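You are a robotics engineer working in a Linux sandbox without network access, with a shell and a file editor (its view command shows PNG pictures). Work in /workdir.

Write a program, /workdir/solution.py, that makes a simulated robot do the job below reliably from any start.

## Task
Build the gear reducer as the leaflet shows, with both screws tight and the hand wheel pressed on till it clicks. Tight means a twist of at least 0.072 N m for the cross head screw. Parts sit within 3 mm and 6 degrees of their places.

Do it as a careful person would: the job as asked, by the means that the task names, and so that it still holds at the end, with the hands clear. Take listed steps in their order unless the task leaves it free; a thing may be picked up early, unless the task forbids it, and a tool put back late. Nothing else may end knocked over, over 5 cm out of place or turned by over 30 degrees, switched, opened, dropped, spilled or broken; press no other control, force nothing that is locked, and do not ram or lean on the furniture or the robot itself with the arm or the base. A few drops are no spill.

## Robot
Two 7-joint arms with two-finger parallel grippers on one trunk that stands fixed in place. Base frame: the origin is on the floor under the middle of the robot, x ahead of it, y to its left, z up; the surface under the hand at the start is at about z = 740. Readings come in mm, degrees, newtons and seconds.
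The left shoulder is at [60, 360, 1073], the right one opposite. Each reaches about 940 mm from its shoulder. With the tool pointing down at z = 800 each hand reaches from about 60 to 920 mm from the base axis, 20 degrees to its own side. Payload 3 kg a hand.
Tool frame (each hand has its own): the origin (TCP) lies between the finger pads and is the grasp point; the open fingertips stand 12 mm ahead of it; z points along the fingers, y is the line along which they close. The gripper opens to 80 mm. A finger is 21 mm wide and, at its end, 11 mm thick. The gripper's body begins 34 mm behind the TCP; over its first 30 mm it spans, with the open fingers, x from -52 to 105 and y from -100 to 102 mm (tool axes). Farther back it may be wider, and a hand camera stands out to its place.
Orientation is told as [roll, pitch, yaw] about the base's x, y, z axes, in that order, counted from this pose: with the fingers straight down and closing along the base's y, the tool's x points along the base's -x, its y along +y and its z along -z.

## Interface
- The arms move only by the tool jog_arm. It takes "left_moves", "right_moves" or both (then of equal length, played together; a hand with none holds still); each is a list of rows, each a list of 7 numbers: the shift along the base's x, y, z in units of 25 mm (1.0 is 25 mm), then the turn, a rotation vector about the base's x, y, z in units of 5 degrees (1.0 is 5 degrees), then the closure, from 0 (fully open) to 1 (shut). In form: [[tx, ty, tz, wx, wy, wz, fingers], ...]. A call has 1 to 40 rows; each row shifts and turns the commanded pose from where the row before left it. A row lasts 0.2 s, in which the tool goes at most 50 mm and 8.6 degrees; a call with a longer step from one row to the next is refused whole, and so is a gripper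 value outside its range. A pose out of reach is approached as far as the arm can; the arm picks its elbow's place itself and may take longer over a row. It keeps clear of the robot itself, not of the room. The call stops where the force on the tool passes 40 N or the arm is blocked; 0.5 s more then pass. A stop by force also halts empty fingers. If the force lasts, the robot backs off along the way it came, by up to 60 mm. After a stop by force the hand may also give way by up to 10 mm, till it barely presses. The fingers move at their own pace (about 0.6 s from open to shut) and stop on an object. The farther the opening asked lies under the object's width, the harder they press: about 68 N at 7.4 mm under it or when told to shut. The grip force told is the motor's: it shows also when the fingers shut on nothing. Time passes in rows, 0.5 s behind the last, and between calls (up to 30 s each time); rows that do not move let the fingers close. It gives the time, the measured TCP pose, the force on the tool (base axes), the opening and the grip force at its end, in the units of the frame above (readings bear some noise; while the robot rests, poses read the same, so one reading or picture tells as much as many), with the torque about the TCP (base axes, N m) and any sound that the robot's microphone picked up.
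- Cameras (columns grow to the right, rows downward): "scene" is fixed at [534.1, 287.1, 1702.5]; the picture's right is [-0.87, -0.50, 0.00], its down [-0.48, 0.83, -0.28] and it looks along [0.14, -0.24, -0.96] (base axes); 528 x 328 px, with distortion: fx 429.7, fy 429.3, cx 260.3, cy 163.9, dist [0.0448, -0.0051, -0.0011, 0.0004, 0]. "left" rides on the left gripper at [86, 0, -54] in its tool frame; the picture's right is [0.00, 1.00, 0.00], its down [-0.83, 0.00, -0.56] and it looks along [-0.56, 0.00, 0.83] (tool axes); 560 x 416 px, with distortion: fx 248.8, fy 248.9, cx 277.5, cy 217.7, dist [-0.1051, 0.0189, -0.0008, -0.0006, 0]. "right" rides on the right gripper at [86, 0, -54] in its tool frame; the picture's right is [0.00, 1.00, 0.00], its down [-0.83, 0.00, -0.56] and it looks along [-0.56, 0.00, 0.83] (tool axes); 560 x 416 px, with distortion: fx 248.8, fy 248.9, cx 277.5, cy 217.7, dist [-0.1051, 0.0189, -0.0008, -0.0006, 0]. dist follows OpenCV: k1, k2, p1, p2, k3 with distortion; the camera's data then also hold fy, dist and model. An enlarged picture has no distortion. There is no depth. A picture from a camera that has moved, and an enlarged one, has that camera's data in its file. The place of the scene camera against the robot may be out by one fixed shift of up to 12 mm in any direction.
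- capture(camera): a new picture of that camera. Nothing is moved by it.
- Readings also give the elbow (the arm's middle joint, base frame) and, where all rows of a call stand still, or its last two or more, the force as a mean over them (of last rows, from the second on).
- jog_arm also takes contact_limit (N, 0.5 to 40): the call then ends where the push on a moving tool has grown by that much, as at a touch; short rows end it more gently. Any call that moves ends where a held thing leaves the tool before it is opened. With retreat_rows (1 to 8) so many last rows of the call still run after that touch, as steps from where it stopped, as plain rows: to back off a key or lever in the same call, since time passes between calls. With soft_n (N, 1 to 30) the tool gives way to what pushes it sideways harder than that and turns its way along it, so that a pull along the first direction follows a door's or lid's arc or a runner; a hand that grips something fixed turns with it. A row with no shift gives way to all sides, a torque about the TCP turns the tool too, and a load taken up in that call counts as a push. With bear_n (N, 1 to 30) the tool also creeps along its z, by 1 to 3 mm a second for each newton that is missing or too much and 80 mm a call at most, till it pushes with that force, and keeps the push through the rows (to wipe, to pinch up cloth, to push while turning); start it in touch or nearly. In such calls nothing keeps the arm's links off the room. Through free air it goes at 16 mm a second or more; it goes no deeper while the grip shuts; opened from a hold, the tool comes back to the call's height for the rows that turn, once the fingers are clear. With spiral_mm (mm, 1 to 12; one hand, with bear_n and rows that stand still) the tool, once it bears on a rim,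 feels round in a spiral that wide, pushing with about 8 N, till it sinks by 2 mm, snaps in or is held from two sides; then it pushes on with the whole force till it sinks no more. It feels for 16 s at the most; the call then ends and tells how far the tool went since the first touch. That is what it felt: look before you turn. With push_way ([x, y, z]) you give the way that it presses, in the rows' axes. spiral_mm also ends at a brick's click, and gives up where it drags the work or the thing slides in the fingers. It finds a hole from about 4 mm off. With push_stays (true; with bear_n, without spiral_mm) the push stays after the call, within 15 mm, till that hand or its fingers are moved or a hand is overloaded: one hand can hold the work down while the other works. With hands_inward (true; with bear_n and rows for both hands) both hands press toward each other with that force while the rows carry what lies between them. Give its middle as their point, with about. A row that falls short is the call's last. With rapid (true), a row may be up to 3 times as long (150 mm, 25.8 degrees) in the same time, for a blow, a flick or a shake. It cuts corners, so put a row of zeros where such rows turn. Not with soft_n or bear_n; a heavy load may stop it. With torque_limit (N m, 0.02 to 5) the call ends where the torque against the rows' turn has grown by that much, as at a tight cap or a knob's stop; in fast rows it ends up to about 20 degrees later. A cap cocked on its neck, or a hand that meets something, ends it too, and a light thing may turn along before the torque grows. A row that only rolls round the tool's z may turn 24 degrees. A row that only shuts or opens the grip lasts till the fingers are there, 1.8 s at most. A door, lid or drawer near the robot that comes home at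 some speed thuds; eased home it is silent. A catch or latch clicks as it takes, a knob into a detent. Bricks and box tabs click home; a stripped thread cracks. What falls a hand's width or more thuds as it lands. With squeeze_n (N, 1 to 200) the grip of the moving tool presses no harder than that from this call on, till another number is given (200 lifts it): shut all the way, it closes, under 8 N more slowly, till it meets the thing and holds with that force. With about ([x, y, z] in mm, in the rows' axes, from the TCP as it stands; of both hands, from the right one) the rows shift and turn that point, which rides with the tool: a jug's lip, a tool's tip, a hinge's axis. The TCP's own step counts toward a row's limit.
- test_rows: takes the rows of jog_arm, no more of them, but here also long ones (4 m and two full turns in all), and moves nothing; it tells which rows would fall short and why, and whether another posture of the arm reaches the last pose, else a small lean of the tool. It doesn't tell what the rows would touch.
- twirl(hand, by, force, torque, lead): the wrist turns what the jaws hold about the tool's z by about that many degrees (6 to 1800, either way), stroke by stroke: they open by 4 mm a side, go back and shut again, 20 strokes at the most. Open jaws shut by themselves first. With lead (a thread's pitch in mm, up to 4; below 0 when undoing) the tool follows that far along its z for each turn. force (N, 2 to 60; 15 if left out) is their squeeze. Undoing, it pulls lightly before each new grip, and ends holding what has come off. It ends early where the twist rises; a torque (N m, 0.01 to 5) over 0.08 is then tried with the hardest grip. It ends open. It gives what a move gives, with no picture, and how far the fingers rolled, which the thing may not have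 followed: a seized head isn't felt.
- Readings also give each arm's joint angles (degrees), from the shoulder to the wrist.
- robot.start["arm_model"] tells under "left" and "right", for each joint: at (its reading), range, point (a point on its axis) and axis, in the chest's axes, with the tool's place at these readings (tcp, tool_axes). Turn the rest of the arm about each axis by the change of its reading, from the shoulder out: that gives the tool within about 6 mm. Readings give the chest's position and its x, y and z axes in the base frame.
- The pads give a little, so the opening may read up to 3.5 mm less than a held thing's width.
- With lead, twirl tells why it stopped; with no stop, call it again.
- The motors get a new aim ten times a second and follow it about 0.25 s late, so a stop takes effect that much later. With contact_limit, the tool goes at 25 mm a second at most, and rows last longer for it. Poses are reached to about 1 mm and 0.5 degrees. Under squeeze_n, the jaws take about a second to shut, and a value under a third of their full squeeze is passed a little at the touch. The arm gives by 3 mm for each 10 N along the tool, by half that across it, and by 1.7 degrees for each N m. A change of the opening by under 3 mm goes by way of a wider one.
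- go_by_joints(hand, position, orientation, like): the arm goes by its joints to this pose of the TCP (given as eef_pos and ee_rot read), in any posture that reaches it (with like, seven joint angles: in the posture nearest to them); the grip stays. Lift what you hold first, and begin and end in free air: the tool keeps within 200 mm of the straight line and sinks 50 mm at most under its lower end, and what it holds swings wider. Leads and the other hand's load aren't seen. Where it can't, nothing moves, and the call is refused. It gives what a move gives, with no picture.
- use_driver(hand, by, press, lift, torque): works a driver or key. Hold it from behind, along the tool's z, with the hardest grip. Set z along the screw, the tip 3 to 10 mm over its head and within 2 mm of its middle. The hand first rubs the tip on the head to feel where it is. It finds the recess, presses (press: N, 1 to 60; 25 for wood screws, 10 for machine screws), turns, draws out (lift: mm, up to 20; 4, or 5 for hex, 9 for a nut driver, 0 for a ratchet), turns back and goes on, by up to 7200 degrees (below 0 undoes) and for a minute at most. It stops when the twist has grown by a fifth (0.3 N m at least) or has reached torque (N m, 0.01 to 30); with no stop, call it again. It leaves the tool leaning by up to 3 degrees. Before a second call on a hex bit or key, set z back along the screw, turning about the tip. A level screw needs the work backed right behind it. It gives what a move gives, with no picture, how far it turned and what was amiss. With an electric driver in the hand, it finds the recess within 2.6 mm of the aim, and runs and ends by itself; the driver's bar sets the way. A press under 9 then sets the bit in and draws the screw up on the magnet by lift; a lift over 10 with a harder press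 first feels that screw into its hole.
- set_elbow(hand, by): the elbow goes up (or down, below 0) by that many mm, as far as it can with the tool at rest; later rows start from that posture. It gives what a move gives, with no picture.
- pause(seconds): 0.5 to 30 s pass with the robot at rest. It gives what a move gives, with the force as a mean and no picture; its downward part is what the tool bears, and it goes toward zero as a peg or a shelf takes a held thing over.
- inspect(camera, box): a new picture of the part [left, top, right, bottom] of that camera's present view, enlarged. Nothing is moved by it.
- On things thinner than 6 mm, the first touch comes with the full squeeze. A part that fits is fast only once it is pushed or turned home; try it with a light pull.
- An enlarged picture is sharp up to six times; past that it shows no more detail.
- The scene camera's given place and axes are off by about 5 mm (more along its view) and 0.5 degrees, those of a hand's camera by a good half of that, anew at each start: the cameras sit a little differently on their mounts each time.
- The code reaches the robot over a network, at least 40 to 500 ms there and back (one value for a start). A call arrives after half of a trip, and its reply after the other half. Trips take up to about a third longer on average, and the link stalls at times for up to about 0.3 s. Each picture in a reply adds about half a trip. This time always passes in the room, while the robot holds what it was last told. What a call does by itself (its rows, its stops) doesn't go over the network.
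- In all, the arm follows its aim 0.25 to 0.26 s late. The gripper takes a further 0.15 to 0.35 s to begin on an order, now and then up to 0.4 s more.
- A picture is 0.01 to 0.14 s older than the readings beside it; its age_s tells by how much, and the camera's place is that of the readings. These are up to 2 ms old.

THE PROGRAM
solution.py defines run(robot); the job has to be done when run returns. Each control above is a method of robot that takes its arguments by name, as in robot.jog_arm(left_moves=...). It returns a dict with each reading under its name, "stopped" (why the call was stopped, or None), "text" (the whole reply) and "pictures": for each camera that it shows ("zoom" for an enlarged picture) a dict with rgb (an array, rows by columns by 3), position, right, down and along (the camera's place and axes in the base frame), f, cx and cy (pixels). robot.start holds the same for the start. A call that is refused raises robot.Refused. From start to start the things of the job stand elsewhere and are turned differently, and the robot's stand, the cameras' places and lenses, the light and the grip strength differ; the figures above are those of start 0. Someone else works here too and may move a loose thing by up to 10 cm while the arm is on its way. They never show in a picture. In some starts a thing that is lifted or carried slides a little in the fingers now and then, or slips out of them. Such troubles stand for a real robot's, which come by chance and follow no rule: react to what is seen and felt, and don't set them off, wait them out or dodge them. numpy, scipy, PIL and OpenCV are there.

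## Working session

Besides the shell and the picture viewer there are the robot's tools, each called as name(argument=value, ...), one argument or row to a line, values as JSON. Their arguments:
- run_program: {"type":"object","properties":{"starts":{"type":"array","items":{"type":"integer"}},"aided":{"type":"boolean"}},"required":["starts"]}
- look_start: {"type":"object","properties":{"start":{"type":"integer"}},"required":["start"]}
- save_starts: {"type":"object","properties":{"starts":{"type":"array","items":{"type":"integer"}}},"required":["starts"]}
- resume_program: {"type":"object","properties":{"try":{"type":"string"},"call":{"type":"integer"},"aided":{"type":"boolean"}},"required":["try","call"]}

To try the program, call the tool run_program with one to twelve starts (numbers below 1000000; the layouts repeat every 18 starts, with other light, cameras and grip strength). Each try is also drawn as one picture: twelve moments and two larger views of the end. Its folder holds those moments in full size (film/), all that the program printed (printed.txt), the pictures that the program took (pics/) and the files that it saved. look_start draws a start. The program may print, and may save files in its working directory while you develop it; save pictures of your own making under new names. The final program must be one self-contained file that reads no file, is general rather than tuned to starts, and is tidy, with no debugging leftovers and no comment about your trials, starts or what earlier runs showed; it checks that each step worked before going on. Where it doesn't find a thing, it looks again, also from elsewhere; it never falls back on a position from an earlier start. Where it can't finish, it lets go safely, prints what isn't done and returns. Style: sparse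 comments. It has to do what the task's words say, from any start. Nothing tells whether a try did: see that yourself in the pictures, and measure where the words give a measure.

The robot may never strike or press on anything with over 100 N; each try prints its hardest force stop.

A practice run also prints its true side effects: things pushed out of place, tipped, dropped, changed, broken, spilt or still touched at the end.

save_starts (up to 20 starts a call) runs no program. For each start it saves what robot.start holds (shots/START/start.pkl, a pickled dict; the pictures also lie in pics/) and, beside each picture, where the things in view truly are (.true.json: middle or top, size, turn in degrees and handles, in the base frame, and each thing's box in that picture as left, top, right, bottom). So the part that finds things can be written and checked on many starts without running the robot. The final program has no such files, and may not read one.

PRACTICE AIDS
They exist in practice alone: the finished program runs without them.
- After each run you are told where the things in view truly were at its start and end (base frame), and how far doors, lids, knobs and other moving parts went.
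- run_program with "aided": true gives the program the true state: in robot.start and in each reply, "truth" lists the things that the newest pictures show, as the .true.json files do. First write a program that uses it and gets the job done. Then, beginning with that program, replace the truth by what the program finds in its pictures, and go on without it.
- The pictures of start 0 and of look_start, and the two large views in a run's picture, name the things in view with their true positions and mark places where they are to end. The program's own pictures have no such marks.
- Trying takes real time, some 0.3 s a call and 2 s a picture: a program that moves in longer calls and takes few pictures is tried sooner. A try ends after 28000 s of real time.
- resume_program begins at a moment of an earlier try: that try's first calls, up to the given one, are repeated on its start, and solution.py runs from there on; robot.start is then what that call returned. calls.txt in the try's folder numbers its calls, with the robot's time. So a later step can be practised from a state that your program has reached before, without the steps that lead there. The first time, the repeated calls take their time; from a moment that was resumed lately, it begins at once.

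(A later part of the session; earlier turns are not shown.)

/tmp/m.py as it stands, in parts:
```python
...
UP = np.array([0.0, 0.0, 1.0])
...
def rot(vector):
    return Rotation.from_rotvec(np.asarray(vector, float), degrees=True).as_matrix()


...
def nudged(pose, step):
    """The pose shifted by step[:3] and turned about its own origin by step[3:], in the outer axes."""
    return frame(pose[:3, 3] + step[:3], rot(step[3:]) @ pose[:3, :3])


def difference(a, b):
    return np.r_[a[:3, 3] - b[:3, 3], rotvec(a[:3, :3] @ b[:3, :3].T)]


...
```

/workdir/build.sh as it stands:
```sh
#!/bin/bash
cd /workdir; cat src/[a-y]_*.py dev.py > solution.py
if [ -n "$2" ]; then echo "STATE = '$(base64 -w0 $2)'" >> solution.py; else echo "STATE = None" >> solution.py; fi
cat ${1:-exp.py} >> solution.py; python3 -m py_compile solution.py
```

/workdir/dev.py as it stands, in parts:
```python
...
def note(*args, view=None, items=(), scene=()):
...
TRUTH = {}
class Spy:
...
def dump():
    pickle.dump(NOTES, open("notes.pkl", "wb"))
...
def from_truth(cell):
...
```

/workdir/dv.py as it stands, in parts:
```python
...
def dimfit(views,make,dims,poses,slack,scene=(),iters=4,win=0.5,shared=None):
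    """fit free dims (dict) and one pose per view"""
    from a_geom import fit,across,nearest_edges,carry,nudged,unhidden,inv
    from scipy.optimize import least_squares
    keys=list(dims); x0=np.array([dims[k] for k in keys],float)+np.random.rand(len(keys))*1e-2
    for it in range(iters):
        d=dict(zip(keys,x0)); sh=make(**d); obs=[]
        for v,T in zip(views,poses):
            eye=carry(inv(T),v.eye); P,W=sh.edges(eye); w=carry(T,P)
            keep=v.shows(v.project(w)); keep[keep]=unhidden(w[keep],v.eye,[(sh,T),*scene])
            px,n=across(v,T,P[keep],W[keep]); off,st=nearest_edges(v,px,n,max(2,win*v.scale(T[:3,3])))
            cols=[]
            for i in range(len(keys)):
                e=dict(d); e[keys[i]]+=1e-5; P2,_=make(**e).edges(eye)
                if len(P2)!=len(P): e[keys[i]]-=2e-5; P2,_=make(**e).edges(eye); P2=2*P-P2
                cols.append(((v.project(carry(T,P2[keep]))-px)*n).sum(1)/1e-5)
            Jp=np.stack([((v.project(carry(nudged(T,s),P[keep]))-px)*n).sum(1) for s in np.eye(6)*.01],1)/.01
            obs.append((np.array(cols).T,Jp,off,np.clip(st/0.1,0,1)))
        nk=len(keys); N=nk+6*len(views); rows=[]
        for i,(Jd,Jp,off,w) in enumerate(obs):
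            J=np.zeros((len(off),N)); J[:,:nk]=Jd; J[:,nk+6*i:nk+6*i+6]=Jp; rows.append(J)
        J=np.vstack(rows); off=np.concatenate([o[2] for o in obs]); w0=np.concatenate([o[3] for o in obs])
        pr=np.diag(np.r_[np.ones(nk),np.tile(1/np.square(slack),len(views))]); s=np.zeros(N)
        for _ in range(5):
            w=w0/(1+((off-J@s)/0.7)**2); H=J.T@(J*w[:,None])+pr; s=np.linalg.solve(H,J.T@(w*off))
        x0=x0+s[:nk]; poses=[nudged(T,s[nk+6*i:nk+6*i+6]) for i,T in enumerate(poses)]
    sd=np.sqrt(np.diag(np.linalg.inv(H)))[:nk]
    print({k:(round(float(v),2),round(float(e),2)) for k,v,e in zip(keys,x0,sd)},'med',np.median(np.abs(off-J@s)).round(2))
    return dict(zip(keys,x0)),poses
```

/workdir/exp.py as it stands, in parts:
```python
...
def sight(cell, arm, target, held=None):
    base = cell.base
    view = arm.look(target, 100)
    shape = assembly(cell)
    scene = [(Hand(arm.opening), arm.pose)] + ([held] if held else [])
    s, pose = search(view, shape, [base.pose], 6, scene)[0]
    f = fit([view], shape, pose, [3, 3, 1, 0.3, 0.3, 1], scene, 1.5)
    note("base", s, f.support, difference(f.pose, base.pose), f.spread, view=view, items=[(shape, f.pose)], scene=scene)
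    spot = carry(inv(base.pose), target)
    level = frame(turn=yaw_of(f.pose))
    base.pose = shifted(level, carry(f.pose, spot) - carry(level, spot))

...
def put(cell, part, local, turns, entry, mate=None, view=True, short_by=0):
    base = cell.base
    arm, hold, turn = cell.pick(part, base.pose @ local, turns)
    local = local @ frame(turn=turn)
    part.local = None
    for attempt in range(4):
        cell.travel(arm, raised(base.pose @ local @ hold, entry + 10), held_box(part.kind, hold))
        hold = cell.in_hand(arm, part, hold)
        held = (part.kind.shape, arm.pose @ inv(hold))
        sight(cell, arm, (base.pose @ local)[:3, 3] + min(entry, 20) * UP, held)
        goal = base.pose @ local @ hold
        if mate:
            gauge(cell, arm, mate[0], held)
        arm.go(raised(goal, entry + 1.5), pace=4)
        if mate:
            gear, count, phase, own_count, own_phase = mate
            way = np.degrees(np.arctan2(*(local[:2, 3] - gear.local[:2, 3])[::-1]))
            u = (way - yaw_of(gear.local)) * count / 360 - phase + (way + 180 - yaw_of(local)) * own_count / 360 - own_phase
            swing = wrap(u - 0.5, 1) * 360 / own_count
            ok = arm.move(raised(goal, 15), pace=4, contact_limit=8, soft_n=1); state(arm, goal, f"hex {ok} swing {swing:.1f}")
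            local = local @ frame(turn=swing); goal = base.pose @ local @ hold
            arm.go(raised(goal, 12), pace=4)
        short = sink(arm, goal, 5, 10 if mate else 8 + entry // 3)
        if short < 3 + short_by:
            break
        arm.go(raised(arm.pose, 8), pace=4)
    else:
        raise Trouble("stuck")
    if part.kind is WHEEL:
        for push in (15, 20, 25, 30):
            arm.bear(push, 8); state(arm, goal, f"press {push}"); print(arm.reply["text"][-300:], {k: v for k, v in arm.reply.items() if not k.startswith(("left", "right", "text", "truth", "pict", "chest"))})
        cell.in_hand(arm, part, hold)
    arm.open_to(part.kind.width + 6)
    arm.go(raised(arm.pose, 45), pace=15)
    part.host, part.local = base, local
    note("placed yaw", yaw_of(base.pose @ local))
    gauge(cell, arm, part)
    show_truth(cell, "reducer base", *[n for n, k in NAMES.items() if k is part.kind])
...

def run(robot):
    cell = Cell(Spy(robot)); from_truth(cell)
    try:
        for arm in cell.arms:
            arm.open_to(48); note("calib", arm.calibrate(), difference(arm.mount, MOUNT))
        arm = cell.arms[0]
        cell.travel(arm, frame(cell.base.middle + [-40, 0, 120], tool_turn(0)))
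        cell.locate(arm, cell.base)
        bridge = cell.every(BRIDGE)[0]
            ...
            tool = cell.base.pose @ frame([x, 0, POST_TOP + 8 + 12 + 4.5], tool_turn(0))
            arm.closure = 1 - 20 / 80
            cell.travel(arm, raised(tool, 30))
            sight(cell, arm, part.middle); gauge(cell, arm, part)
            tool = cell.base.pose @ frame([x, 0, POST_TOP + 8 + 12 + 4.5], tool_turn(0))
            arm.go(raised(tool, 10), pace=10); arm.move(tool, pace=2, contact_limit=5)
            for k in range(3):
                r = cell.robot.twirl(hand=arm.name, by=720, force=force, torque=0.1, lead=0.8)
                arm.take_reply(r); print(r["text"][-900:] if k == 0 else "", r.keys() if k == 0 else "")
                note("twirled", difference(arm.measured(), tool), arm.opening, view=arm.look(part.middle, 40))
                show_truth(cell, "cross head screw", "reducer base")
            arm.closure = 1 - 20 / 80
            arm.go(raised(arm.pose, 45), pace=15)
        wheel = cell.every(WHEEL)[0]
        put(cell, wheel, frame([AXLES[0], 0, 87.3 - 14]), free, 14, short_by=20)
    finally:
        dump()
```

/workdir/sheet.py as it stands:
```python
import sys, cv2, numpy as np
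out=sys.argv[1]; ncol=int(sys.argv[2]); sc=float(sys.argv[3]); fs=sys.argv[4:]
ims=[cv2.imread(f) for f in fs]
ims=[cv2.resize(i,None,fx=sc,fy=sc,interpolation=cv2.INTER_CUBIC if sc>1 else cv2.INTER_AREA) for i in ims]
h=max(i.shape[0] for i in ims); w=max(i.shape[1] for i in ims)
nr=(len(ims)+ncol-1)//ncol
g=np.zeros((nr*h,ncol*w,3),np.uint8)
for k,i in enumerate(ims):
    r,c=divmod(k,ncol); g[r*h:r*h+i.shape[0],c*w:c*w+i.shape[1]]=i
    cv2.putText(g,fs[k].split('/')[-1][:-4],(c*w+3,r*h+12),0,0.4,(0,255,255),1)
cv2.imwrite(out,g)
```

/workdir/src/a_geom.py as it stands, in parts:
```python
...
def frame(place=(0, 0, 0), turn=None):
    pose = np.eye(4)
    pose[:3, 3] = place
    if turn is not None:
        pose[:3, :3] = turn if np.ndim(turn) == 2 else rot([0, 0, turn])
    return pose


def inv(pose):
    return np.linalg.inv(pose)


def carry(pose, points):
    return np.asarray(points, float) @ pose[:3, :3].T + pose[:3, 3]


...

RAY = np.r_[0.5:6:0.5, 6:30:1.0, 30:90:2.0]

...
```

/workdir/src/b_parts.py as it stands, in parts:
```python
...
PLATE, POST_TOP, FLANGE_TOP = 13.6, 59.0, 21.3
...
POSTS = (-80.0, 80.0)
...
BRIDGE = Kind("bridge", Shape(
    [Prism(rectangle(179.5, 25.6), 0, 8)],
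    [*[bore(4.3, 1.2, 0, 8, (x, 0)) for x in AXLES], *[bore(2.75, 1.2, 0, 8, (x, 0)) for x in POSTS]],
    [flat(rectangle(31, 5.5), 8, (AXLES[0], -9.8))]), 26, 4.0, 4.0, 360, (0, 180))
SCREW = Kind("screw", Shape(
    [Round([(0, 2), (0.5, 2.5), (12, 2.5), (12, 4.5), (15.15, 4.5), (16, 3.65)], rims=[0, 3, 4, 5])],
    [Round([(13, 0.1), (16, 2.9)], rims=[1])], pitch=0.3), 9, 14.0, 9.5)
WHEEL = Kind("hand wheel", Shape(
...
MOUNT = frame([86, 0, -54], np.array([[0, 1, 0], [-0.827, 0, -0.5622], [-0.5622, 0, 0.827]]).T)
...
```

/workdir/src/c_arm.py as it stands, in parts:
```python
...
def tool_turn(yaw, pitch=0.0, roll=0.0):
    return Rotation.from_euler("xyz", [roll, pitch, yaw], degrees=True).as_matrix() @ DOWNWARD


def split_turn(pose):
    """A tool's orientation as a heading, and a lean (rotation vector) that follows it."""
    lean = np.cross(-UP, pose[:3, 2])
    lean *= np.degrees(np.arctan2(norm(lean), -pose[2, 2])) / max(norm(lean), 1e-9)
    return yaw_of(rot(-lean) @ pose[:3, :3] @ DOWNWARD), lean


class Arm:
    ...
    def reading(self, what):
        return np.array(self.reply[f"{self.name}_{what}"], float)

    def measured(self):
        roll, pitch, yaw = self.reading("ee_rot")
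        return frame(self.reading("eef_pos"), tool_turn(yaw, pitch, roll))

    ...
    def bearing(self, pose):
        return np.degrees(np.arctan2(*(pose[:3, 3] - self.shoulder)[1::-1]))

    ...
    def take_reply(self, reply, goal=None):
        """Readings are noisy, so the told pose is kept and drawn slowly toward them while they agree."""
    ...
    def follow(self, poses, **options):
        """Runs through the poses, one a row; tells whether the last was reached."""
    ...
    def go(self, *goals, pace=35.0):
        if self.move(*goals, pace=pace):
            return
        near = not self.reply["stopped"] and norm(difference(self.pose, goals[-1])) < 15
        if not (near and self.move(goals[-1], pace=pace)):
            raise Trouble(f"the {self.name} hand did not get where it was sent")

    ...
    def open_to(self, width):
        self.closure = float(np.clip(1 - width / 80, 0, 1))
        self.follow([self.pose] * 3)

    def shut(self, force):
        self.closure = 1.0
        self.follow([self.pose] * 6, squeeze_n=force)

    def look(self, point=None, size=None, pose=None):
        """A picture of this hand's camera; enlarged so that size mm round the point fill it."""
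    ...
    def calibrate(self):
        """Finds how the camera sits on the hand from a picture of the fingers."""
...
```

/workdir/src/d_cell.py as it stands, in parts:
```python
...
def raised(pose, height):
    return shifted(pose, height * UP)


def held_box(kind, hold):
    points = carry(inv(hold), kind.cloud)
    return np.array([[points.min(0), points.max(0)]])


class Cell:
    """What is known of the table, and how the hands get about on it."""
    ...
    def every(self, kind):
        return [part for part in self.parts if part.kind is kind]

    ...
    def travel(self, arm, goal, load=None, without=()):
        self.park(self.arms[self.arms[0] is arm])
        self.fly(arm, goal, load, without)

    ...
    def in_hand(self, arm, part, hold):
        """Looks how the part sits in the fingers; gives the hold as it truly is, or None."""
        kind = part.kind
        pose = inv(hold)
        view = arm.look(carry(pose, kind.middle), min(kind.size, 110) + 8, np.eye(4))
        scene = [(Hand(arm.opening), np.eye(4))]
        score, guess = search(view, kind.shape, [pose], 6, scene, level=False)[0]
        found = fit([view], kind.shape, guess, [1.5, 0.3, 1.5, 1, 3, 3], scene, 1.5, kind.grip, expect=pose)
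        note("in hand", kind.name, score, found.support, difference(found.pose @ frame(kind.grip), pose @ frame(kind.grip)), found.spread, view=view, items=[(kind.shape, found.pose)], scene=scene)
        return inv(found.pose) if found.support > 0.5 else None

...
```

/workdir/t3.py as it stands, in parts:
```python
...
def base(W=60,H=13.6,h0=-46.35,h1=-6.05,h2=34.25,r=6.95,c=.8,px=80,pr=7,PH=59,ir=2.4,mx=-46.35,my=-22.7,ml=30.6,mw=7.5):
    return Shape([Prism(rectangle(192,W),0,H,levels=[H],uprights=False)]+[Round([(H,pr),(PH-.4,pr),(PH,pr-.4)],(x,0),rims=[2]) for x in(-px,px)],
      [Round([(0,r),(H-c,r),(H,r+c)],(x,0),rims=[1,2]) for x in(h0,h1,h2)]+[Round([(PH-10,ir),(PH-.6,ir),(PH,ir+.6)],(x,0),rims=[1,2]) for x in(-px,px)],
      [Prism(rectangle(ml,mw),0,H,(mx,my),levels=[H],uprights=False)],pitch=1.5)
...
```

```bash
cd /workdir; sed -n '/=====/,$p' runs/019_start9/printed.txt | grep -v -e "reducer base" -e "^left" -e "^right" -e "^chest" | cut -c1-330 | head -70
```

```text
=====
[90s #40] n009 locate bridge 0.58 0.89 [-1.08  0.49  1.45  0.07  0.04 -0.35]
[90s #40]  pick bridge left 0 (np.float64(-67.35079552906595), array([-7.32, -3.05,  0.  ])) 14.80
[98s #44]  gripped 25.90 36.6 [ 0.7  0.2 -0.1]
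[105s #47] n010 in hand bridge 0.56 0.92 [-0.06 -0.08  1.61  0.42  0.13  0.27] [0.05 0.02 0.04 0.29 0.03 0.05]
[105s #48] n011 base 0.17 0.22 [ 1.26 11.05 -0.52  0.02 -0.04 -0.22] [0.4  0.39 0.47 0.25 0.23 0.11]
[113s #50]  bear 5 off [ 0.94  1.04 26.25  1.07 -1.8   0.06] force [0.1 0.1 4.2] [ 0.09 -0.11 -0.01]
[118s #51]  bear 10 off [ 1.14  0.84 25.15  2.63 -3.06  0.36] force [-1.6 -0.5 10. ] [ 0.24 -0.28  0.01]
[123s #55] n012 in hand bridge 0.52 0.90 [-0.01  0.   -0.01  0.05  1.14 -0.07] [0.05 0.02 0.04 0.29 0.03 0.05]
[123s #56] n013 base 0.16 0.22 [-2.68  8.35 -1.09  0.   -0.23  0.25] [0.37 0.36 0.42 0.22 0.21 0.1 ]
[132s #58]  bear 5 off [-0.42  0.99 28.88  0.91 -1.59  0.1 ] force [-0.5  0.2  4. ] [ 0.04 -0.16  0.02]
[136s #59]  bear 10 off [ 1.28 -0.01 26.18  2.19 -3.4   0.17] force [ 0.4 -0.3  9.4] [ 0.14 -0.24 -0.02]
[140s #62] n014 in hand bridge 0.60 0.91 [ 0.    0.    0.   -0.09  0.05  0.01] [0.05 0.02 0.04 0.29 0.03 0.05]
[140s #63] n015 base 0.16 0.22 [-3.1   6.9  -0.65 -0.04 -0.17 -0.09] [0.37 0.36 0.41 0.22 0.22 0.1 ]
[148s #65]  bear 5 off [ 0.5   0.84 -6.77 -0.24  0.49 -0.18] force [ 0.7 -0.3 -0.3] [-0.01  0.01  0.02]
[152s #67]  placed yaw -126.57
[152s #68] n016 gauge bridge 0.14 0.30 [ 2.98  2.41  0.78 -0.27  0.27  3.13] yaw -123.44 [0.1  0.13 0.17 0.28 0.42 0.06]
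      truth bearing bridge [629.0, 79.0, 758.0] foot/top [754.0, 762.0] yaw -125.0 tilt 0
[160s #70] n017 locate screw 0.50 0.86 [ 0.62 -0.8  -0.3   0.13  0.05  0.02]
[160s #70]  pick screw left 30 (np.float64(-66.98353248363901), array([ 0.13,  0.05, -0.  ])) 47.63
[170s #74]  gripped 7.30 48.4 [-0.1 -0.2  0.5]
[175s #77] n018 in hand screw 0.21 0.71 [ 0.47  0.57 -0.11 -0.29  2.94  0.12] [0.42 0.02 0.29 0.25 0.44 2.97]
[175s #78] n019 base 0.09 0.16 [-4.09  1.32 -0.2  -0.11  0.64 -0.97] [0.09 0.14 0.12 0.06 0.07 0.06]
[182s #80]  bear 5 off [  0.62  -0.87 -11.6   -0.01   0.21   0.09] force [-0.1 -0.6 -0.3] [-0.03  0.01  0.  ]
[186s #82]  placed yaw -97.53
[186s #83] n020 gauge screw 0.11 0.14 [-0.82 -2.84  0.71 -0.2  -0.12 -0.  ] yaw -97.53 [0.13 0.51 0.48 0.46 0.43 4.  ]
[191s #85] n021 locate screw 0.50 0.86 [ 0.85 -0.26 -0.24  0.12  0.07  0.02]
[191s #85]  pick screw left 20 (np.float64(-76.98192353817744), array([ 0.12,  0.07, -0.  ])) 35.71
[201s #89]  gripped 7.70 49.5 [-0.4  1.3 -0.4]
[207s #92] n022 in hand screw 0.36 0.95 [-0.1   0.08  0.29 -0.35 -0.72 -0.04] [0.26 0.02 0.18 0.15 0.29 3.  ]
[207s #93] n023 base 0.12 0.25 [ 4.35 -3.02  1.06 -0.09 -0.15 -0.39] [0.21 0.29 0.25 0.17 0.15 0.15]
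[213s #95]  bear 5 off [  0.95  -0.49 -12.21   0.28   0.01   0.06] force [-0.1  0.8  0.1] [-0.02 -0.01  0.01]
[217s #97]  placed yaw -107.92
[217s #98] n024 gauge screw 0.09 0.10 [-2.19  3.1  -0.21  0.03  0.01  0.  ] yaw -107.92 [0.08 0.53 0.62 0.48 0.46 4.  ]
      truth cross head screw [584.0, 11.0, 765.0] foot/top [757.0, 773.0] yaw -135.0 tilt 77
[220s #100] n025 base 0.11 0.27 [ 1.74 -1.27 -4.57 -0.61 -0.47 -0.18] [0.13 0.16 0.14 0.06 0.07 0.03]
[220s #101] n026 gauge screw 0.11 0.11 [-1.32  0.98  0.08 -0.18 -0.06  0.  ] yaw -98.10 [0.32 0.42 0.58 0.42 0.39 4.  ]
   <twirl #104> fingers rolled: 0.0 | strokes: 0 | stopped: the jaws are shut, and hold nothing
time: 230.6
fingers rolled: 0.0
strokes: 0
stopped: the jaws are shut, and hold nothing dict_keys(['stopped', 'text', 'time', 'left_eef_pos', 'left_ee_rot', 'left_force', 'left_mean force', 'left_torque', 'left_opening', 'left_grasp_force', 'left_joint angles', 'left_elbow', 'right_eef_pos', 'right_ee_rot', 'right_force', 'right_mean force', 'right_torque', 'right_openin
[231s #105] n027 twirled [ 0.02  1.08  0.72  0.16 -0.12  0.  ] 0.00
      truth cross head screw [584.0, 11.0, 765.0] foot/top [757.0, 773.0] yaw -135.0 tilt 77
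   <twirl #106> fingers rolled: 0.0 | strokes: 0 | stopped: the jaws are shut, and hold nothing
 
[234s #107] n028 twirled [ 0.02  1.08  0.72  0.16 -0.12  0.  ] 0.00
      truth cross head screw [584.0, 11.0, 765.0] foot/top [757.0, 773.0] yaw -135.0 tilt 77
   <twirl #108> fingers rolled: 0.0 | strokes: 0 | stopped: the jaws are shut, and hold nothing
 
[236s #109] n029 twirled [ 0.02  1.08  0.72  0.16 -0.12  0.  ] 0.00
      truth cross head screw [584.0, 11.0, 765.0] foot/top [757.0, 773.0] yaw -135.0 tilt 77
[241s #112] n030 base 0.07 0.12 [-2.86  0.43  0.82 -0.22 -0.08  0.21] [0.24 0.26 0.34 0.17 0.15 0.1 ]
[241s #113] n031 gauge screw 0.08 0.08 [-0.07  3.65  0.07 -0.01 -0.02 -0.  ] yaw -107.90 [0.43 0.49 0.65 0.48 0.47 4.  ]
   <twirl #116> fingers rolled: 0.0 | strokes: 0 | stopped: the jaws are shut, and hold nothing
time: 249.6
fingers rolled: 0.0
strokes: 0
stopped: the jaws are shut, and hold nothing dict_keys(['stopped', 'text', 'time', 'left_eef_pos', 'left_ee_rot', 'left_force', 'left_mean force', 'left_torque', 'left_opening', 'left_grasp_force', 'left_joint angles', 'left_elbow', 'right_eef_pos', 'right_ee_rot', 'right_force', 'right_mean force', 'right_torque', 'right_openin
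[250s #117] n032 twirled [-0.92  1.18  1.04 -0.24  0.18 -0.  ] 0.10
      truth cross head screw [584.0, 11.0, 765.0] foot/top [757.0, 773.0] yaw -135.0 tilt 77
   <twirl #118> fingers rolled: 0.0 | strokes: 0 | stopped: the jaws are shut, and hold nothing
 
[252s #119] n033 twirled [-0.92  1.18  1.04 -0.24  0.18 -0.  ] 0.10
      truth cross head screw [584.0, 11.0, 765.0] foot/top [757.0, 773.0] yaw -135.0 tilt 77
   <twirl #120> fingers rolled: 0.0 | strokes: 0 | stopped: the jaws are shut, and hold nothing
 
[255s #121] n034 twirled [-0.92  1.18  1.04 -0.24  0.18 -0.  ] 0.10
      truth cross head screw [584.0, 11.0, 765.0] foot/top [757.0, 773.0] yaw -135.0 tilt 77
[268s #125] n035 locate hand wheel 0.67 0.91 [ 0.81 -0.1  -0.44  0.05  0.02 -0.02]
```

```bash
cd /workdir; R=runs/019_start9; python3 sheet.py pics/s.png 3 0.9 $R/n009.jpg $R/n010.jpg $R/n011.jpg $R/n017.jpg $R/n018.jpg $R/n022.jpg $R/n035.jpg $R/n036.jpg $R/n038.jpg
```

```text
(no output)
```

View /workdir/pics/s.png

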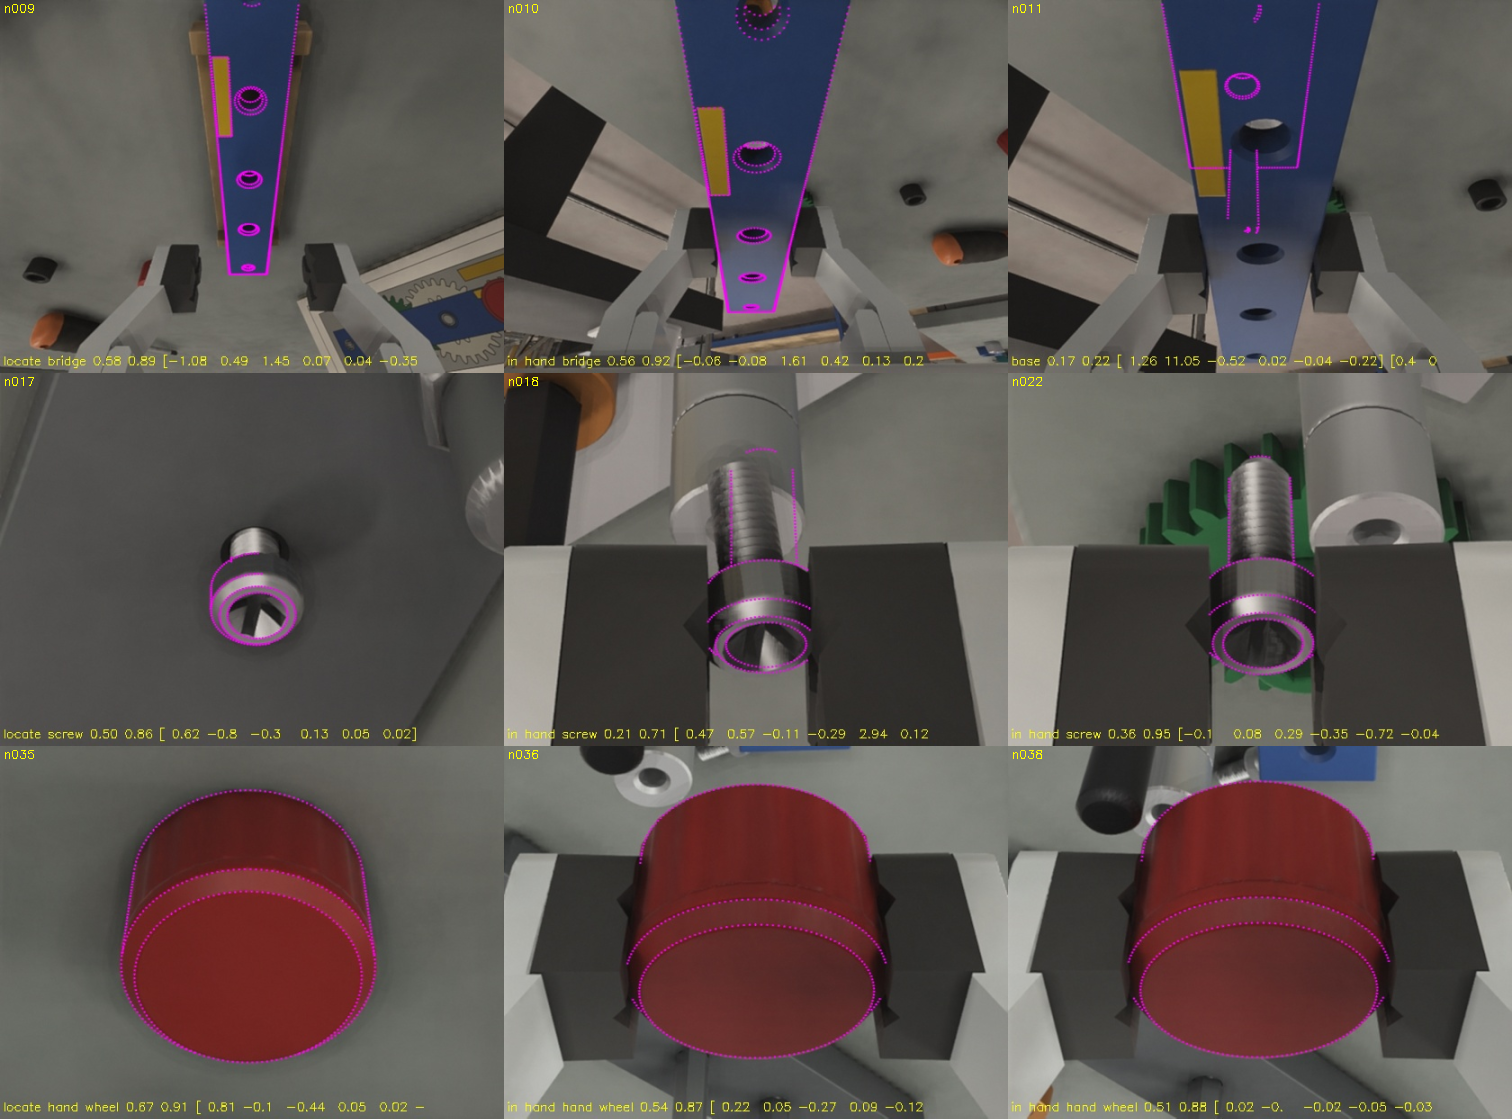

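```bash
cd /workdir; python3 - <<'E'
s=open('exp.py').read()
s=s.replace('''        cell.travel(arm, raised(base.pose @ local @ hold, entry + 10), held_box(part.kind, hold))
''','''        aside = frame([0, 50 * (part.kind is BRIDGE), 0])
        cell.travel(arm, raised(base.pose @ aside @ local @ hold, entry + 10), held_box(part.kind, hold))
''')
s=s.replace('''        arm.go(raised(goal, entry + 1.5), pace=4)
''','''        if part.kind is BRIDGE: arm.go(raised(goal, entry + 10), pace=15)
        arm.go(raised(goal, entry + 1.5), pace=4)
''')
s=s.replace("print(arm.reply[\"text\"][-300:], {k","print({k").replace('''; print(r["text"][-900:] if k == 0 else "", r.keys() if k == 0 else "")''','')
s=s.replace("    spot = carry(inv(base.pose), target)\n","    assert f.support > 0.45\n    spot = carry(inv(base.pose), target)\n")
open('exp.py','w').write(s)
open('exp_head.py','w').write(s[:s.index("def run(")])
s=open('src/a_geom.py').read()
s=s.replace("30:90:2.0]","30:170:2.5]")
open('src/a_geom.py','w').write(s)
s=open('src/b_parts.py').read()
s=s.replace("9, 14.0, 9.5)","9, 14.0, 7.5)")
open('src/b_parts.py','w').write(s)
s=open('src/d_cell.py').read()
s=s.replace("[1.5, 0.3, 1.5, 1, 3, 3]","[1.5, 0.5, 1.5, 3, 4, 3]")
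open('src/d_cell.py','w').write(s)
E
./build.sh
```

```text
(no output)
```

run_program(
  starts=[9],
  aided=true,
)

```text
start 9: the program crashed; ended at 490 s after 128 calls; force stops 0; side effects: none; picture: runs/020_start9/film.png
truly, at the start (base frame, mm): reducer base middle [638.0, 48.0, 769.0], turned -127.0 degrees; flanged bush middle [730.0, 192.0, 748.0], turned -106.0 degrees; input shaft middle [791.0, 336.0, 783.0], turned -87.0 degrees; flanged bush middle [860.0, 227.0, 748.0], turned -115.0 degrees; short shaft middle [793.0, 293.0, 774.0], turned -87.0 degrees; flanged bush middle [674.0, 356.0, 748.0], turned -88.0 degrees; short shaft middle [795.0, 250.0, 774.0], turned -87.0 degrees; pinion gear middle [605.0, 190.0, 757.0], turned -107.0 degrees; double gear middle [640.0, 285.0, 757.0], turned -97.0 degrees; gear spacer middle [684.0, -145.0, 747.0], turned -81.0 degrees; output gear middle [578.0, -91.0, 751.0], turned -91.0 degrees; bearing bridge middle [791.0, 23.0, 758.0], turned -67.0 degrees; cross head screw middle [796.0, 207.0, 757.0], turned -87.0 degrees; cross head screw middle [798.0, 164.0, 757.0], turned -87.0 degrees; hand wheel middle [772.0, -119.0, 749.0], turned -61.0 degrees; shaft holder middle [795.0, 251.0, 748.0], turned -87.0 degrees
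truly, at the end (base frame, mm): reducer base middle [634.0, 46.0, 769.0], turned -126.0 degrees; flanged bush middle [662.0, 83.0, 754.0], turned 171.0 degrees; input shaft middle [662.0, 83.0, 789.0], turned -129.0 degrees; flanged bush middle [860.0, 227.0, 748.0], turned -115.0 degrees; short shaft middle [791.0, 293.0, 774.0], turned -87.0 degrees; flanged bush middle [674.0, 356.0, 748.0], turned -88.0 degrees; short shaft middle [794.0, 250.0, 774.0], turned -87.0 degrees; pinion gear middle [605.0, 190.0, 757.0], turned -107.0 degrees; double gear middle [640.0, 285.0, 757.0], turned -97.0 degrees; gear spacer middle [684.0, -145.0, 747.0], turned -81.0 degrees; output gear middle [578.0, -91.0, 751.0], turned -91.0 degrees; bearing bridge middle [634.0, 45.0, 803.0], turned -126.0 degrees; cross head screw middle [681.0, 111.0, 803.0], turned -124.0 degrees; cross head screw middle [587.0, -19.0, 803.0], turned -124.0 degrees; hand wheel middle [662.0, 83.0, 823.0], turned -37.0 degrees; bridge rest middle [791.0, 23.0, 747.0], turned -67.0 degrees
104.0 tilt 0
   <twirl #107> fingers rolled: 12.0 | strokes: 2 | stopped: the twist at the wrist rose to the torque asked for
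[445s #108] n030 twirled [ -3.14  -3.2   -1.49   0.49  -0.12 156.78] 14.30
      truth reducer base [634.0, 46.0, 769.0] foot/top [740.0, 799.0] yaw -126.0 tilt 0
      truth cross head screw [681.0, 111.0, 803.0] foot/top [795.0, 811.0] yaw -124.0 tilt 0
      truth cross head screw [587.0, -19.0, 803.0] foot/top [795.0, 811.0] yaw -124.0 tilt 0
[451s #111] n031 locate hand wheel 0.67 0.88 [ 0.81  0.43 -0.06  0.03 -0.03  0.04]
[451s #111]  pick hand wheel right 90 (np.float64(29.03726569793125), array([ 0.03, -0.03,  0.  ])) 45.36
[460s #115]  gripped 28.90 38.5 [ 0.  -0.3  0.1]
[466s #118] n032 in hand hand wheel 0.50 0.89 [-0.06  0.05  0.32  0.33 -0.18  0.  ] [0.07 0.02 0.05 0.1  0.08 3.  ]
[466s #119] n033 base 0.54 0.81 [-2.7  -2.73  2.44  0.64  0.57  0.22] [0.1  0.13 0.15 0.07 0.06 0.05]
[474s #121]  bear 5 off [ 0.33  1.43  0.22  0.31 -0.39 -0.24] force [-0.8  0.   4.7] [ 0.04 -0.01 -0.02]
   <jog_arm #122> heard: snap
[476s #122]  press 15 off [ 1.43  1.93 -0.38  0.29 -0.25 -0.24] force [ 0.5  0.  13.5] [ 0.07 -0.04 -0.01]
{'stopped': None, 'time': 476.2, 'heard': 'snap'}
[479s #123]  press 20 off [ 1.63  2.03 -0.48  0.24  0.03  0.16] force [-1.  -1.  20.7] [0.08 0.   0.02]
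{'stopped': None, 'time': 478.6}
[481s #124]  press 25 off [ 1.73  2.03 -0.58  0.3   0.11 -0.04] force [-0.3 -0.8 25.7] [ 0.06  0.05 -0.02]
{'stopped': None, 'time': 481.0}
[484s #125]  press 30 off [ 1.73  1.93 -0.58  0.24  0.03  0.06] force [-0.3 -0.7 28.8] [ 0.03  0.09 -0.02]
{'stopped': None, 'time': 483.5}
[484s #126] n034 in hand hand wheel 0.49 0.93 [ 0.23 -0.01 -0.25  0.03 -0.27  0.  ] [0.07 0.02 0.05 0.1  0.08 3.  ]
Traceback (most recent call last):
  File "solution.py", line 998, in run
    put(cell, wheel, frame([AXLES[0], 0, 87.3 - 14]), free, 14, short_by=20)
    ~~~^^^^^^^^^^^^^^^^^^^^^^^^^^^^^^^^^^^^^^^^^^^^^^^^^^^^^^^^^^^^^^^^^^^^^
  File "solution.py", line 959, in put
    arm.go(raised(arm.pose, 45), pace=15)
    ~~~~~~^^^^^^^^^^^^^^^^^^^^^^^^^^^^^^^
  File "solution.py", line 604, in go
    raise Trouble(f"the {self.name} hand did not get where it was sent")
<run_path>.Trouble: the right hand did not get where it was sent
```

```bash
cd /workdir; sed -n '/=====/,$p' runs/020_start9/printed.txt | grep -v -e "reducer base" -e "^left" -e "^right" -e "^chest" | cut -c1-230 | head -52
```

```text
=====
[90s #40] n009 locate bridge 0.57 0.91 [-0.32  0.39  1.23 -0.18 -0.09 -0.45]
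[90s #40]  pick bridge left 0 (np.float64(-67.45221322475753), array([-7.56, -3.15,  0.  ])) 14.66
[98s #44]  gripped 25.80 38.3 [0.1 0.2 0.1]
[104s #47] n010 in hand bridge 0.59 0.90 [ 0.29 -0.05  0.97  0.06  0.02  0.02] [0.05 0.02 0.04 0.31 0.03 0.05]
[104s #48] n011 base 0.60 0.82 [-0.4  -1.4  -1.03 -0.51  0.03  0.35] [0.16 0.09 0.16 0.05 0.05 0.06]
[115s #51]  bear 5 off [ 0.2  -0.41 -0.61 -0.07 -0.13 -0.11] force [-1.8  1.   6.1] [ 0.09 -0.03  0.06]
[119s #53]  placed yaw -126.19
[119s #54] n012 gauge bridge 0.60 0.95 [ 0.58 -0.04  1.07  0.06 -0.   -0.21] yaw -126.40 [0.05 0.06 0.09 0.25 0.33 0.03]
      truth bearing bridge [637.0, 49.0, 803.0] foot/top [799.0, 807.0] yaw -126.0 tilt 0
[128s #56] n013 locate screw 0.51 0.85 [ 0.72 -2.24  0.08  0.    0.05 -0.  ]
[128s #56]  pick screw left 30 (np.float64(-117.00267041225536), array([ 0.  ,  0.05, -0.  ])) 47.08
[141s #60]  gripped 7.40 44.5 [-0.1  0.1  0.1]
[146s #63] n014 in hand screw 0.34 0.91 [-0.73  0.08 -0.26  7.48 -1.31  0.09] [0.31 0.02 0.2  0.18 0.52 2.98]
[146s #64] n015 base 0.55 0.83 [ 1.31 -1.32  0.68 -0.5  -0.66 -0.19] [0.07 0.09 0.06 0.04 0.04 0.03]
[154s #66]  bear 5 off [-0.42  0.77 -0.89 -0.11  0.19 -0.2 ] force [-1.1  0.4  4.5] [-0.04  0.09  0.  ]
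[158s #68]  placed yaw -96.38
[158s #69] n016 gauge screw 0.53 0.91 [-0.96  0.24 -0.34  0.46 -0.09 -0.  ] yaw -96.38 [0.13 0.22 0.27 0.31 0.29 3.99]
      truth cross head screw [685.0, 114.0, 806.0] foot/top [798.0, 814.0] yaw -96.0 tilt 0
[164s #71] n017 locate screw 0.60 0.90 [-0.71 -0.8   0.3   0.04  0.11 -0.  ]
[164s #71]  pick screw left 20 (np.float64(-117.00372496201086), array([ 0.04,  0.11, -0.  ])) 36.78
[173s #75]  gripped 7.50 49.4 [1.2 0.4 0.3]
[179s #78] n018 in hand screw 0.44 0.92 [ 1.32  0.05 -1.37 -1.15 -1.   -0.01] [0.24 0.02 0.16 0.15 0.28 3.  ]
[179s #79] n019 base 0.59 0.83 [ 0.58  2.11 -0.48  0.22 -0.13 -0.54] [0.16 0.11 0.18 0.08 0.08 0.06]
[186s #81]  bear 5 off [-1.54 -0.53  0.63 -0.04 -0.18  0.34] force [0.5 0.3 5.1] [-0.07 -0.04  0.01]
[190s #83]  placed yaw -106.92
[190s #84] n020 gauge screw 0.52 0.89 [-0.61 -2.2  -0.6   0.32 -0.28  0.01] yaw -106.91 [0.18 0.18 0.28 0.28 0.29 4.  ]
      truth cross head screw [685.0, 114.0, 806.0] foot/top [798.0, 814.0] yaw -96.0 tilt 0
      truth cross head screw [590.0, -15.0, 806.0] foot/top [798.0, 814.0] yaw -105.0 tilt 0
[193s #86] n021 base 0.60 0.72 [-0.27 -1.67  0.13 -0.38 -0.32  0.38] [0.07 0.08 0.07 0.04 0.03 0.03]
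[193s #87] n022 gauge screw 0.52 0.93 [ 0.3  -0.4  -0.96  0.34 -0.24 -0.  ] yaw -96.54 [0.16 0.21 0.25 0.3  0.28 4.  ]
   <twirl #90> fingers rolled: 720.0 | strokes: 6
[251s #91] n023 twirled [-0.87  0.33 -1.43 -0.54  0.28 -1.36] 15.00
      truth cross head screw [684.0, 115.0, 805.0] foot/top [797.0, 813.0] yaw -100.0 tilt 0
      truth cross head screw [590.0, -15.0, 806.0] foot/top [798.0, 814.0] yaw -105.0 tilt 0
   <twirl #92> fingers rolled: 720.0 | strokes: 6
[302s #93] n024 twirled [-2.47  1.53 -3.13 -0.39  0.81 -2.76] 15.00
      truth cross head screw [683.0, 114.0, 803.0] foot/top [795.0, 811.0] yaw -98.0 tilt 0
      truth cross head screw [588.0, -15.0, 806.0] foot/top [798.0, 814.0] yaw -105.0 tilt 0
   <twirl #94> fingers rolled: 12.0 | strokes: 2 | stopped: the twist at the wrist rose to the torque asked for
[315s #95] n025 twirled [ -2.57   1.53  -3.13  -0.46   0.67 -23.76] 14.50
      truth cross head screw [683.0, 114.0, 803.0] foot/top [795.0, 811.0] yaw -124.0 tilt 0
      truth cross head screw [588.0, -15.0, 806.0] foot/top [798.0, 814.0] yaw -105.0 tilt 0
[331s #99] n026 base 0.51 0.58 [-2.15  0.19 -2.12  0.44  0.58  0.36] [0.1  0.13 0.16 0.08 0.07 0.05]
[331s #100] n027 gauge screw 0.55 0.95 [-0.76  0.27 -0.86  0.35 -0.2   0.01] yaw -106.17 [0.15 0.21 0.26 0.3  0.27 4.  ]
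   <twirl #103> fingers rolled: 720.0 | strokes: 5
[380s #104] n028 twirled [  1.36  -0.8   -1.39   0.4   -0.5  178.48] 14.60
      truth cross head screw [683.0, 113.0, 803.0] foot/top [795.0, 811.0] yaw -123.0 tilt 0
      truth cross head screw [589.0, -17.0, 805.0] foot/top [797.0, 813.0] yaw -108.0 tilt 0
   <twirl #105> fingers rolled: 720.0 | strokes: 6
[431s #106] n029 twirled [ -2.94  -3.3   -1.59   0.53   0.18 177.18] 15.20
      truth cross head screw [681.0, 110.0, 803.0] foot/top [795.0, 811.0] yaw -124.0 tilt 0
```

```bash
cd /workdir; nproc; cat exp_head.py > exp.py; cat >> exp.py <<'E'

def tq(cell, arm, n=8):
    return np.mean([cell.robot.pause(seconds=0.5)[arm.name + "_torque"] for _ in range(n)], 0)

def yaws(cell, arm, part):
    arm.look(part.middle, 150)
    return [(t["name"][:6], t["yaw"], t["centre"]) for t in TRUTH["now"] if t["name"] in ("reducer base", "cross head screw") and t["centre"][2] > 760]

def run(robot):
    cell = Cell(Spy(robot)); from_truth(cell)
    try:
        arm = cell.arms[0]
        arm.open_to(48); note("calib", arm.calibrate(), difference(arm.mount, MOUNT))
        bridge = cell.every(BRIDGE)[0]
        free = range(0, 360, 10)
        put(cell, bridge, frame([0, 0, POST_TOP]), [0], 2)
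        x, part = POSTS[0], cell.every(SCREW)[0]
        put(cell, part, frame([x, 0, POST_TOP - 1]), free, 9)
        print("=====")
        tool = cell.base.pose @ frame([x, 0, POST_TOP + 8 + 12 + 3.5], tool_turn(0))
        arm.closure = 1 - 17 / 80
        cell.travel(arm, raised(tool, 30))
        sight(cell, arm, part.middle)
        tool = cell.base.pose @ frame([x, 0, POST_TOP + 8 + 12 + 3.5], tool_turn(0))
        tool = frame(tool[:3, 3], tool_turn(arm.bearing(tool) + 85))
        arm.go(raised(tool, 10), pace=10); arm.go(tool, pace=3)
        for k in range(5):
            arm.shut(25); top = arm.pose
            n = 12 if k < 4 else 8
            ok = arm.follow([frame(top[:3, 3] - UP * 0.05 * j, rot([0, 0, -23 * j]) @ top[:3, :3]) for j in range(1, n + 1)], torque_limit=0.06)
            note("stroke", ok, difference(arm.measured(), tool), arm.reading("joint angles")[6], arm.opening, arm.reading("force"), arm.reading("torque"), yaws(cell, arm, part))
            if k < 4:
                arm.open_to(17); low = arm.pose
                arm.follow([frame(low[:3, 3], rot([0, 0, 23 * j]) @ low[:3, :3]) for j in range(1, 13)])
        arm.open_to(17)
        low = arm.pose; arm.follow([frame(low[:3, 3], rot([0, 0, 23 * j]) @ low[:3, :3]) for j in range(1, 7)])
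        r = cell.robot.twirl(hand=arm.name, by=360, force=20, lead=0.8); arm.take_reply(r)
        note("twirled", difference(arm.measured(), tool), arm.reading("joint angles")[6], yaws(cell, arm, part))
        note("zero", tq(cell, arm))
        arm.shut(200)
        for k in range(14):
            arm.follow([nudged(arm.pose, np.r_[0, 0, 0, 0, 0, -4.0])])
            note("step", k, round(split_turn(arm.measured())[0], 1), arm.opening, tq(cell, arm, 5), arm.reading("force"), yaws(cell, arm, part))
        arm.open_to(17); note("zero", tq(cell, arm), yaws(cell, arm, part))
    finally:
        dump()
E
./build.sh
```

```text
2
```

run_program(
  starts=[9],
  aided=true,
)

```text
start 9: the program crashed; ended at 36 s after 19 calls; force stops 0; side effects: none; picture: runs/021_start9/film.png
truly, at the start (base frame, mm): reducer base middle [638.0, 48.0, 769.0], turned -127.0 degrees; flanged bush middle [730.0, 192.0, 748.0], turned -106.0 degrees; input shaft middle [791.0, 336.0, 783.0], turned -87.0 degrees; flanged bush middle [860.0, 227.0, 748.0], turned -115.0 degrees; short shaft middle [793.0, 293.0, 774.0], turned -87.0 degrees; flanged bush middle [674.0, 356.0, 748.0], turned -88.0 degrees; short shaft middle [795.0, 250.0, 774.0], turned -87.0 degrees; pinion gear middle [605.0, 190.0, 757.0], turned -107.0 degrees; double gear middle [640.0, 285.0, 757.0], turned -97.0 degrees; gear spacer middle [684.0, -145.0, 747.0], turned -81.0 degrees; output gear middle [578.0, -91.0, 751.0], turned -91.0 degrees; bearing bridge middle [791.0, 23.0, 758.0], turned -67.0 degrees; cross head screw middle [796.0, 207.0, 757.0], turned -87.0 degrees; cross head screw middle [798.0, 164.0, 757.0], turned -87.0 degrees; hand wheel middle [772.0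, -119.0, 749.0], turned -61.0 degrees; shaft holder middle [795.0, 251.0, 748.0], turned -87.0 degrees
truly, at the end (base frame, mm): reducer base middle [638.0, 48.0, 769.0], turned -127.0 degrees; flanged bush middle [730.0, 192.0, 748.0], turned -106.0 degrees; input shaft middle [791.0, 336.0, 783.0], turned -87.0 degrees; flanged bush middle [860.0, 227.0, 748.0], turned -115.0 degrees; short shaft middle [793.0, 293.0, 774.0], turned -87.0 degrees; flanged bush middle [674.0, 356.0, 748.0], turned -88.0 degrees; short shaft middle [795.0, 250.0, 774.0], turned -87.0 degrees; pinion gear middle [605.0, 190.0, 757.0], turned -107.0 degrees; double gear middle [640.0, 285.0, 757.0], turned -97.0 degrees; gear spacer middle [684.0, -145.0, 747.0], turned -81.0 degrees; output gear middle [578.0, -91.0, 751.0], turned -91.0 degrees; bearing bridge middle [638.0, 48.0, 803.0], turned -127.0 degrees; cross head screw middle [796.0, 207.0, 757.0], turned -87.0 degrees; cross head screw middle [798.0, 164.0, 757.0], turned -87.0 degrees; hand wheel middle [772.0, -119.0, 749.0], turned -61.0 degrees; bridge rest middle [791.0, 23.0, 747.0], turned -67.0 degrees
[2s #2]  calib True [ 3.25 -2.04  1.06 -0.41 -0.25  0.27]
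[9s #5] n000 locate bridge 0.58 0.90 [-1.19  1.49  0.23  0.07  0.07 -0.53]
[9s #5]  pick bridge left 0 (np.float64(-67.5251730762637), array([-7.32, -2.99,  0.  ])) 14.93
[17s #9]  gripped 25.70 38.7 [ 0.4 -0.1 -0.2]
[23s #12] n001 in hand bridge 0.55 0.92 [-2.28 -0.05  0.57  0.42 -0.2  -0.04] [0.05 0.02 0.04 0.3  0.03 0.04]
[23s #13] n002 base 0.71 0.89 [ 0.52 -0.34  0.23 -0.16 -0.24 -0.08] [0.36 0.15 0.33 0.14 0.18 0.09]
[31s #16]  bear 5 off [ 0.29  0.78 -0.45 -0.19 -0.08  0.04] force [ 0.3 -0.5  3.2] [ 0.21 -0.16 -0.06]
[36s #18]  placed yaw -127.08
[36s #19] n003 gauge bridge 0.62 0.95 [ 0.1   0.77  0.53  0.01 -0.1   0.03] yaw -127.04 [0.05 0.06 0.09 0.25 0.32 0.03]
      truth reducer base [638.0, 48.0, 769.0] foot/top [740.0, 799.0] yaw -127.0 tilt 0
      truth bearing bridge [638.0, 48.0, 803.0] foot/top [799.0, 807.0] yaw -127.0 tilt 0
Traceback (most recent call last):
  File "solution.py", line 983, in run
    put(cell, part, frame([x, 0, POST_TOP - 1]), free, 9)
    ~~~^^^^^^^^^^^^^^^^^^^^^^^^^^^^^^^^^^^^^^^^^^^^^^^^^^
  File "solution.py", line 926, in put
    arm, hold, turn = cell.pick(part, base.pose @ local, turns)
                      ~~~~~~~~~^^^^^^^^^^^^^^^^^^^^^^^^^^^^^^^^
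  File "solution.py", line 788, in pick
    arm, hold, turn = self.plan(part, seat, turns)
                      ~~~~~~~~~^^^^^^^^^^^^^^^^^^^
  File "solution.py", line 758, in plan
    raise Trouble(f"there is no way to take the {kind.name} to its place")
<run_path>.Trouble: there is no way to take the screw to its place
```

```bash
cd /workdir; sed -n '/=====/,$p' runs/021_start9/printed.txt | cut -c1-250 | head -24
```

```text
(no output)
```

```bash
cd /workdir; sed -i 's/frame(\[x, 0, POST_TOP - 1\]), free, 9/frame([x, 0, POST_TOP + 0.5]), free, 7/' exp.py; ./build.sh
```

```text
(no output)
```

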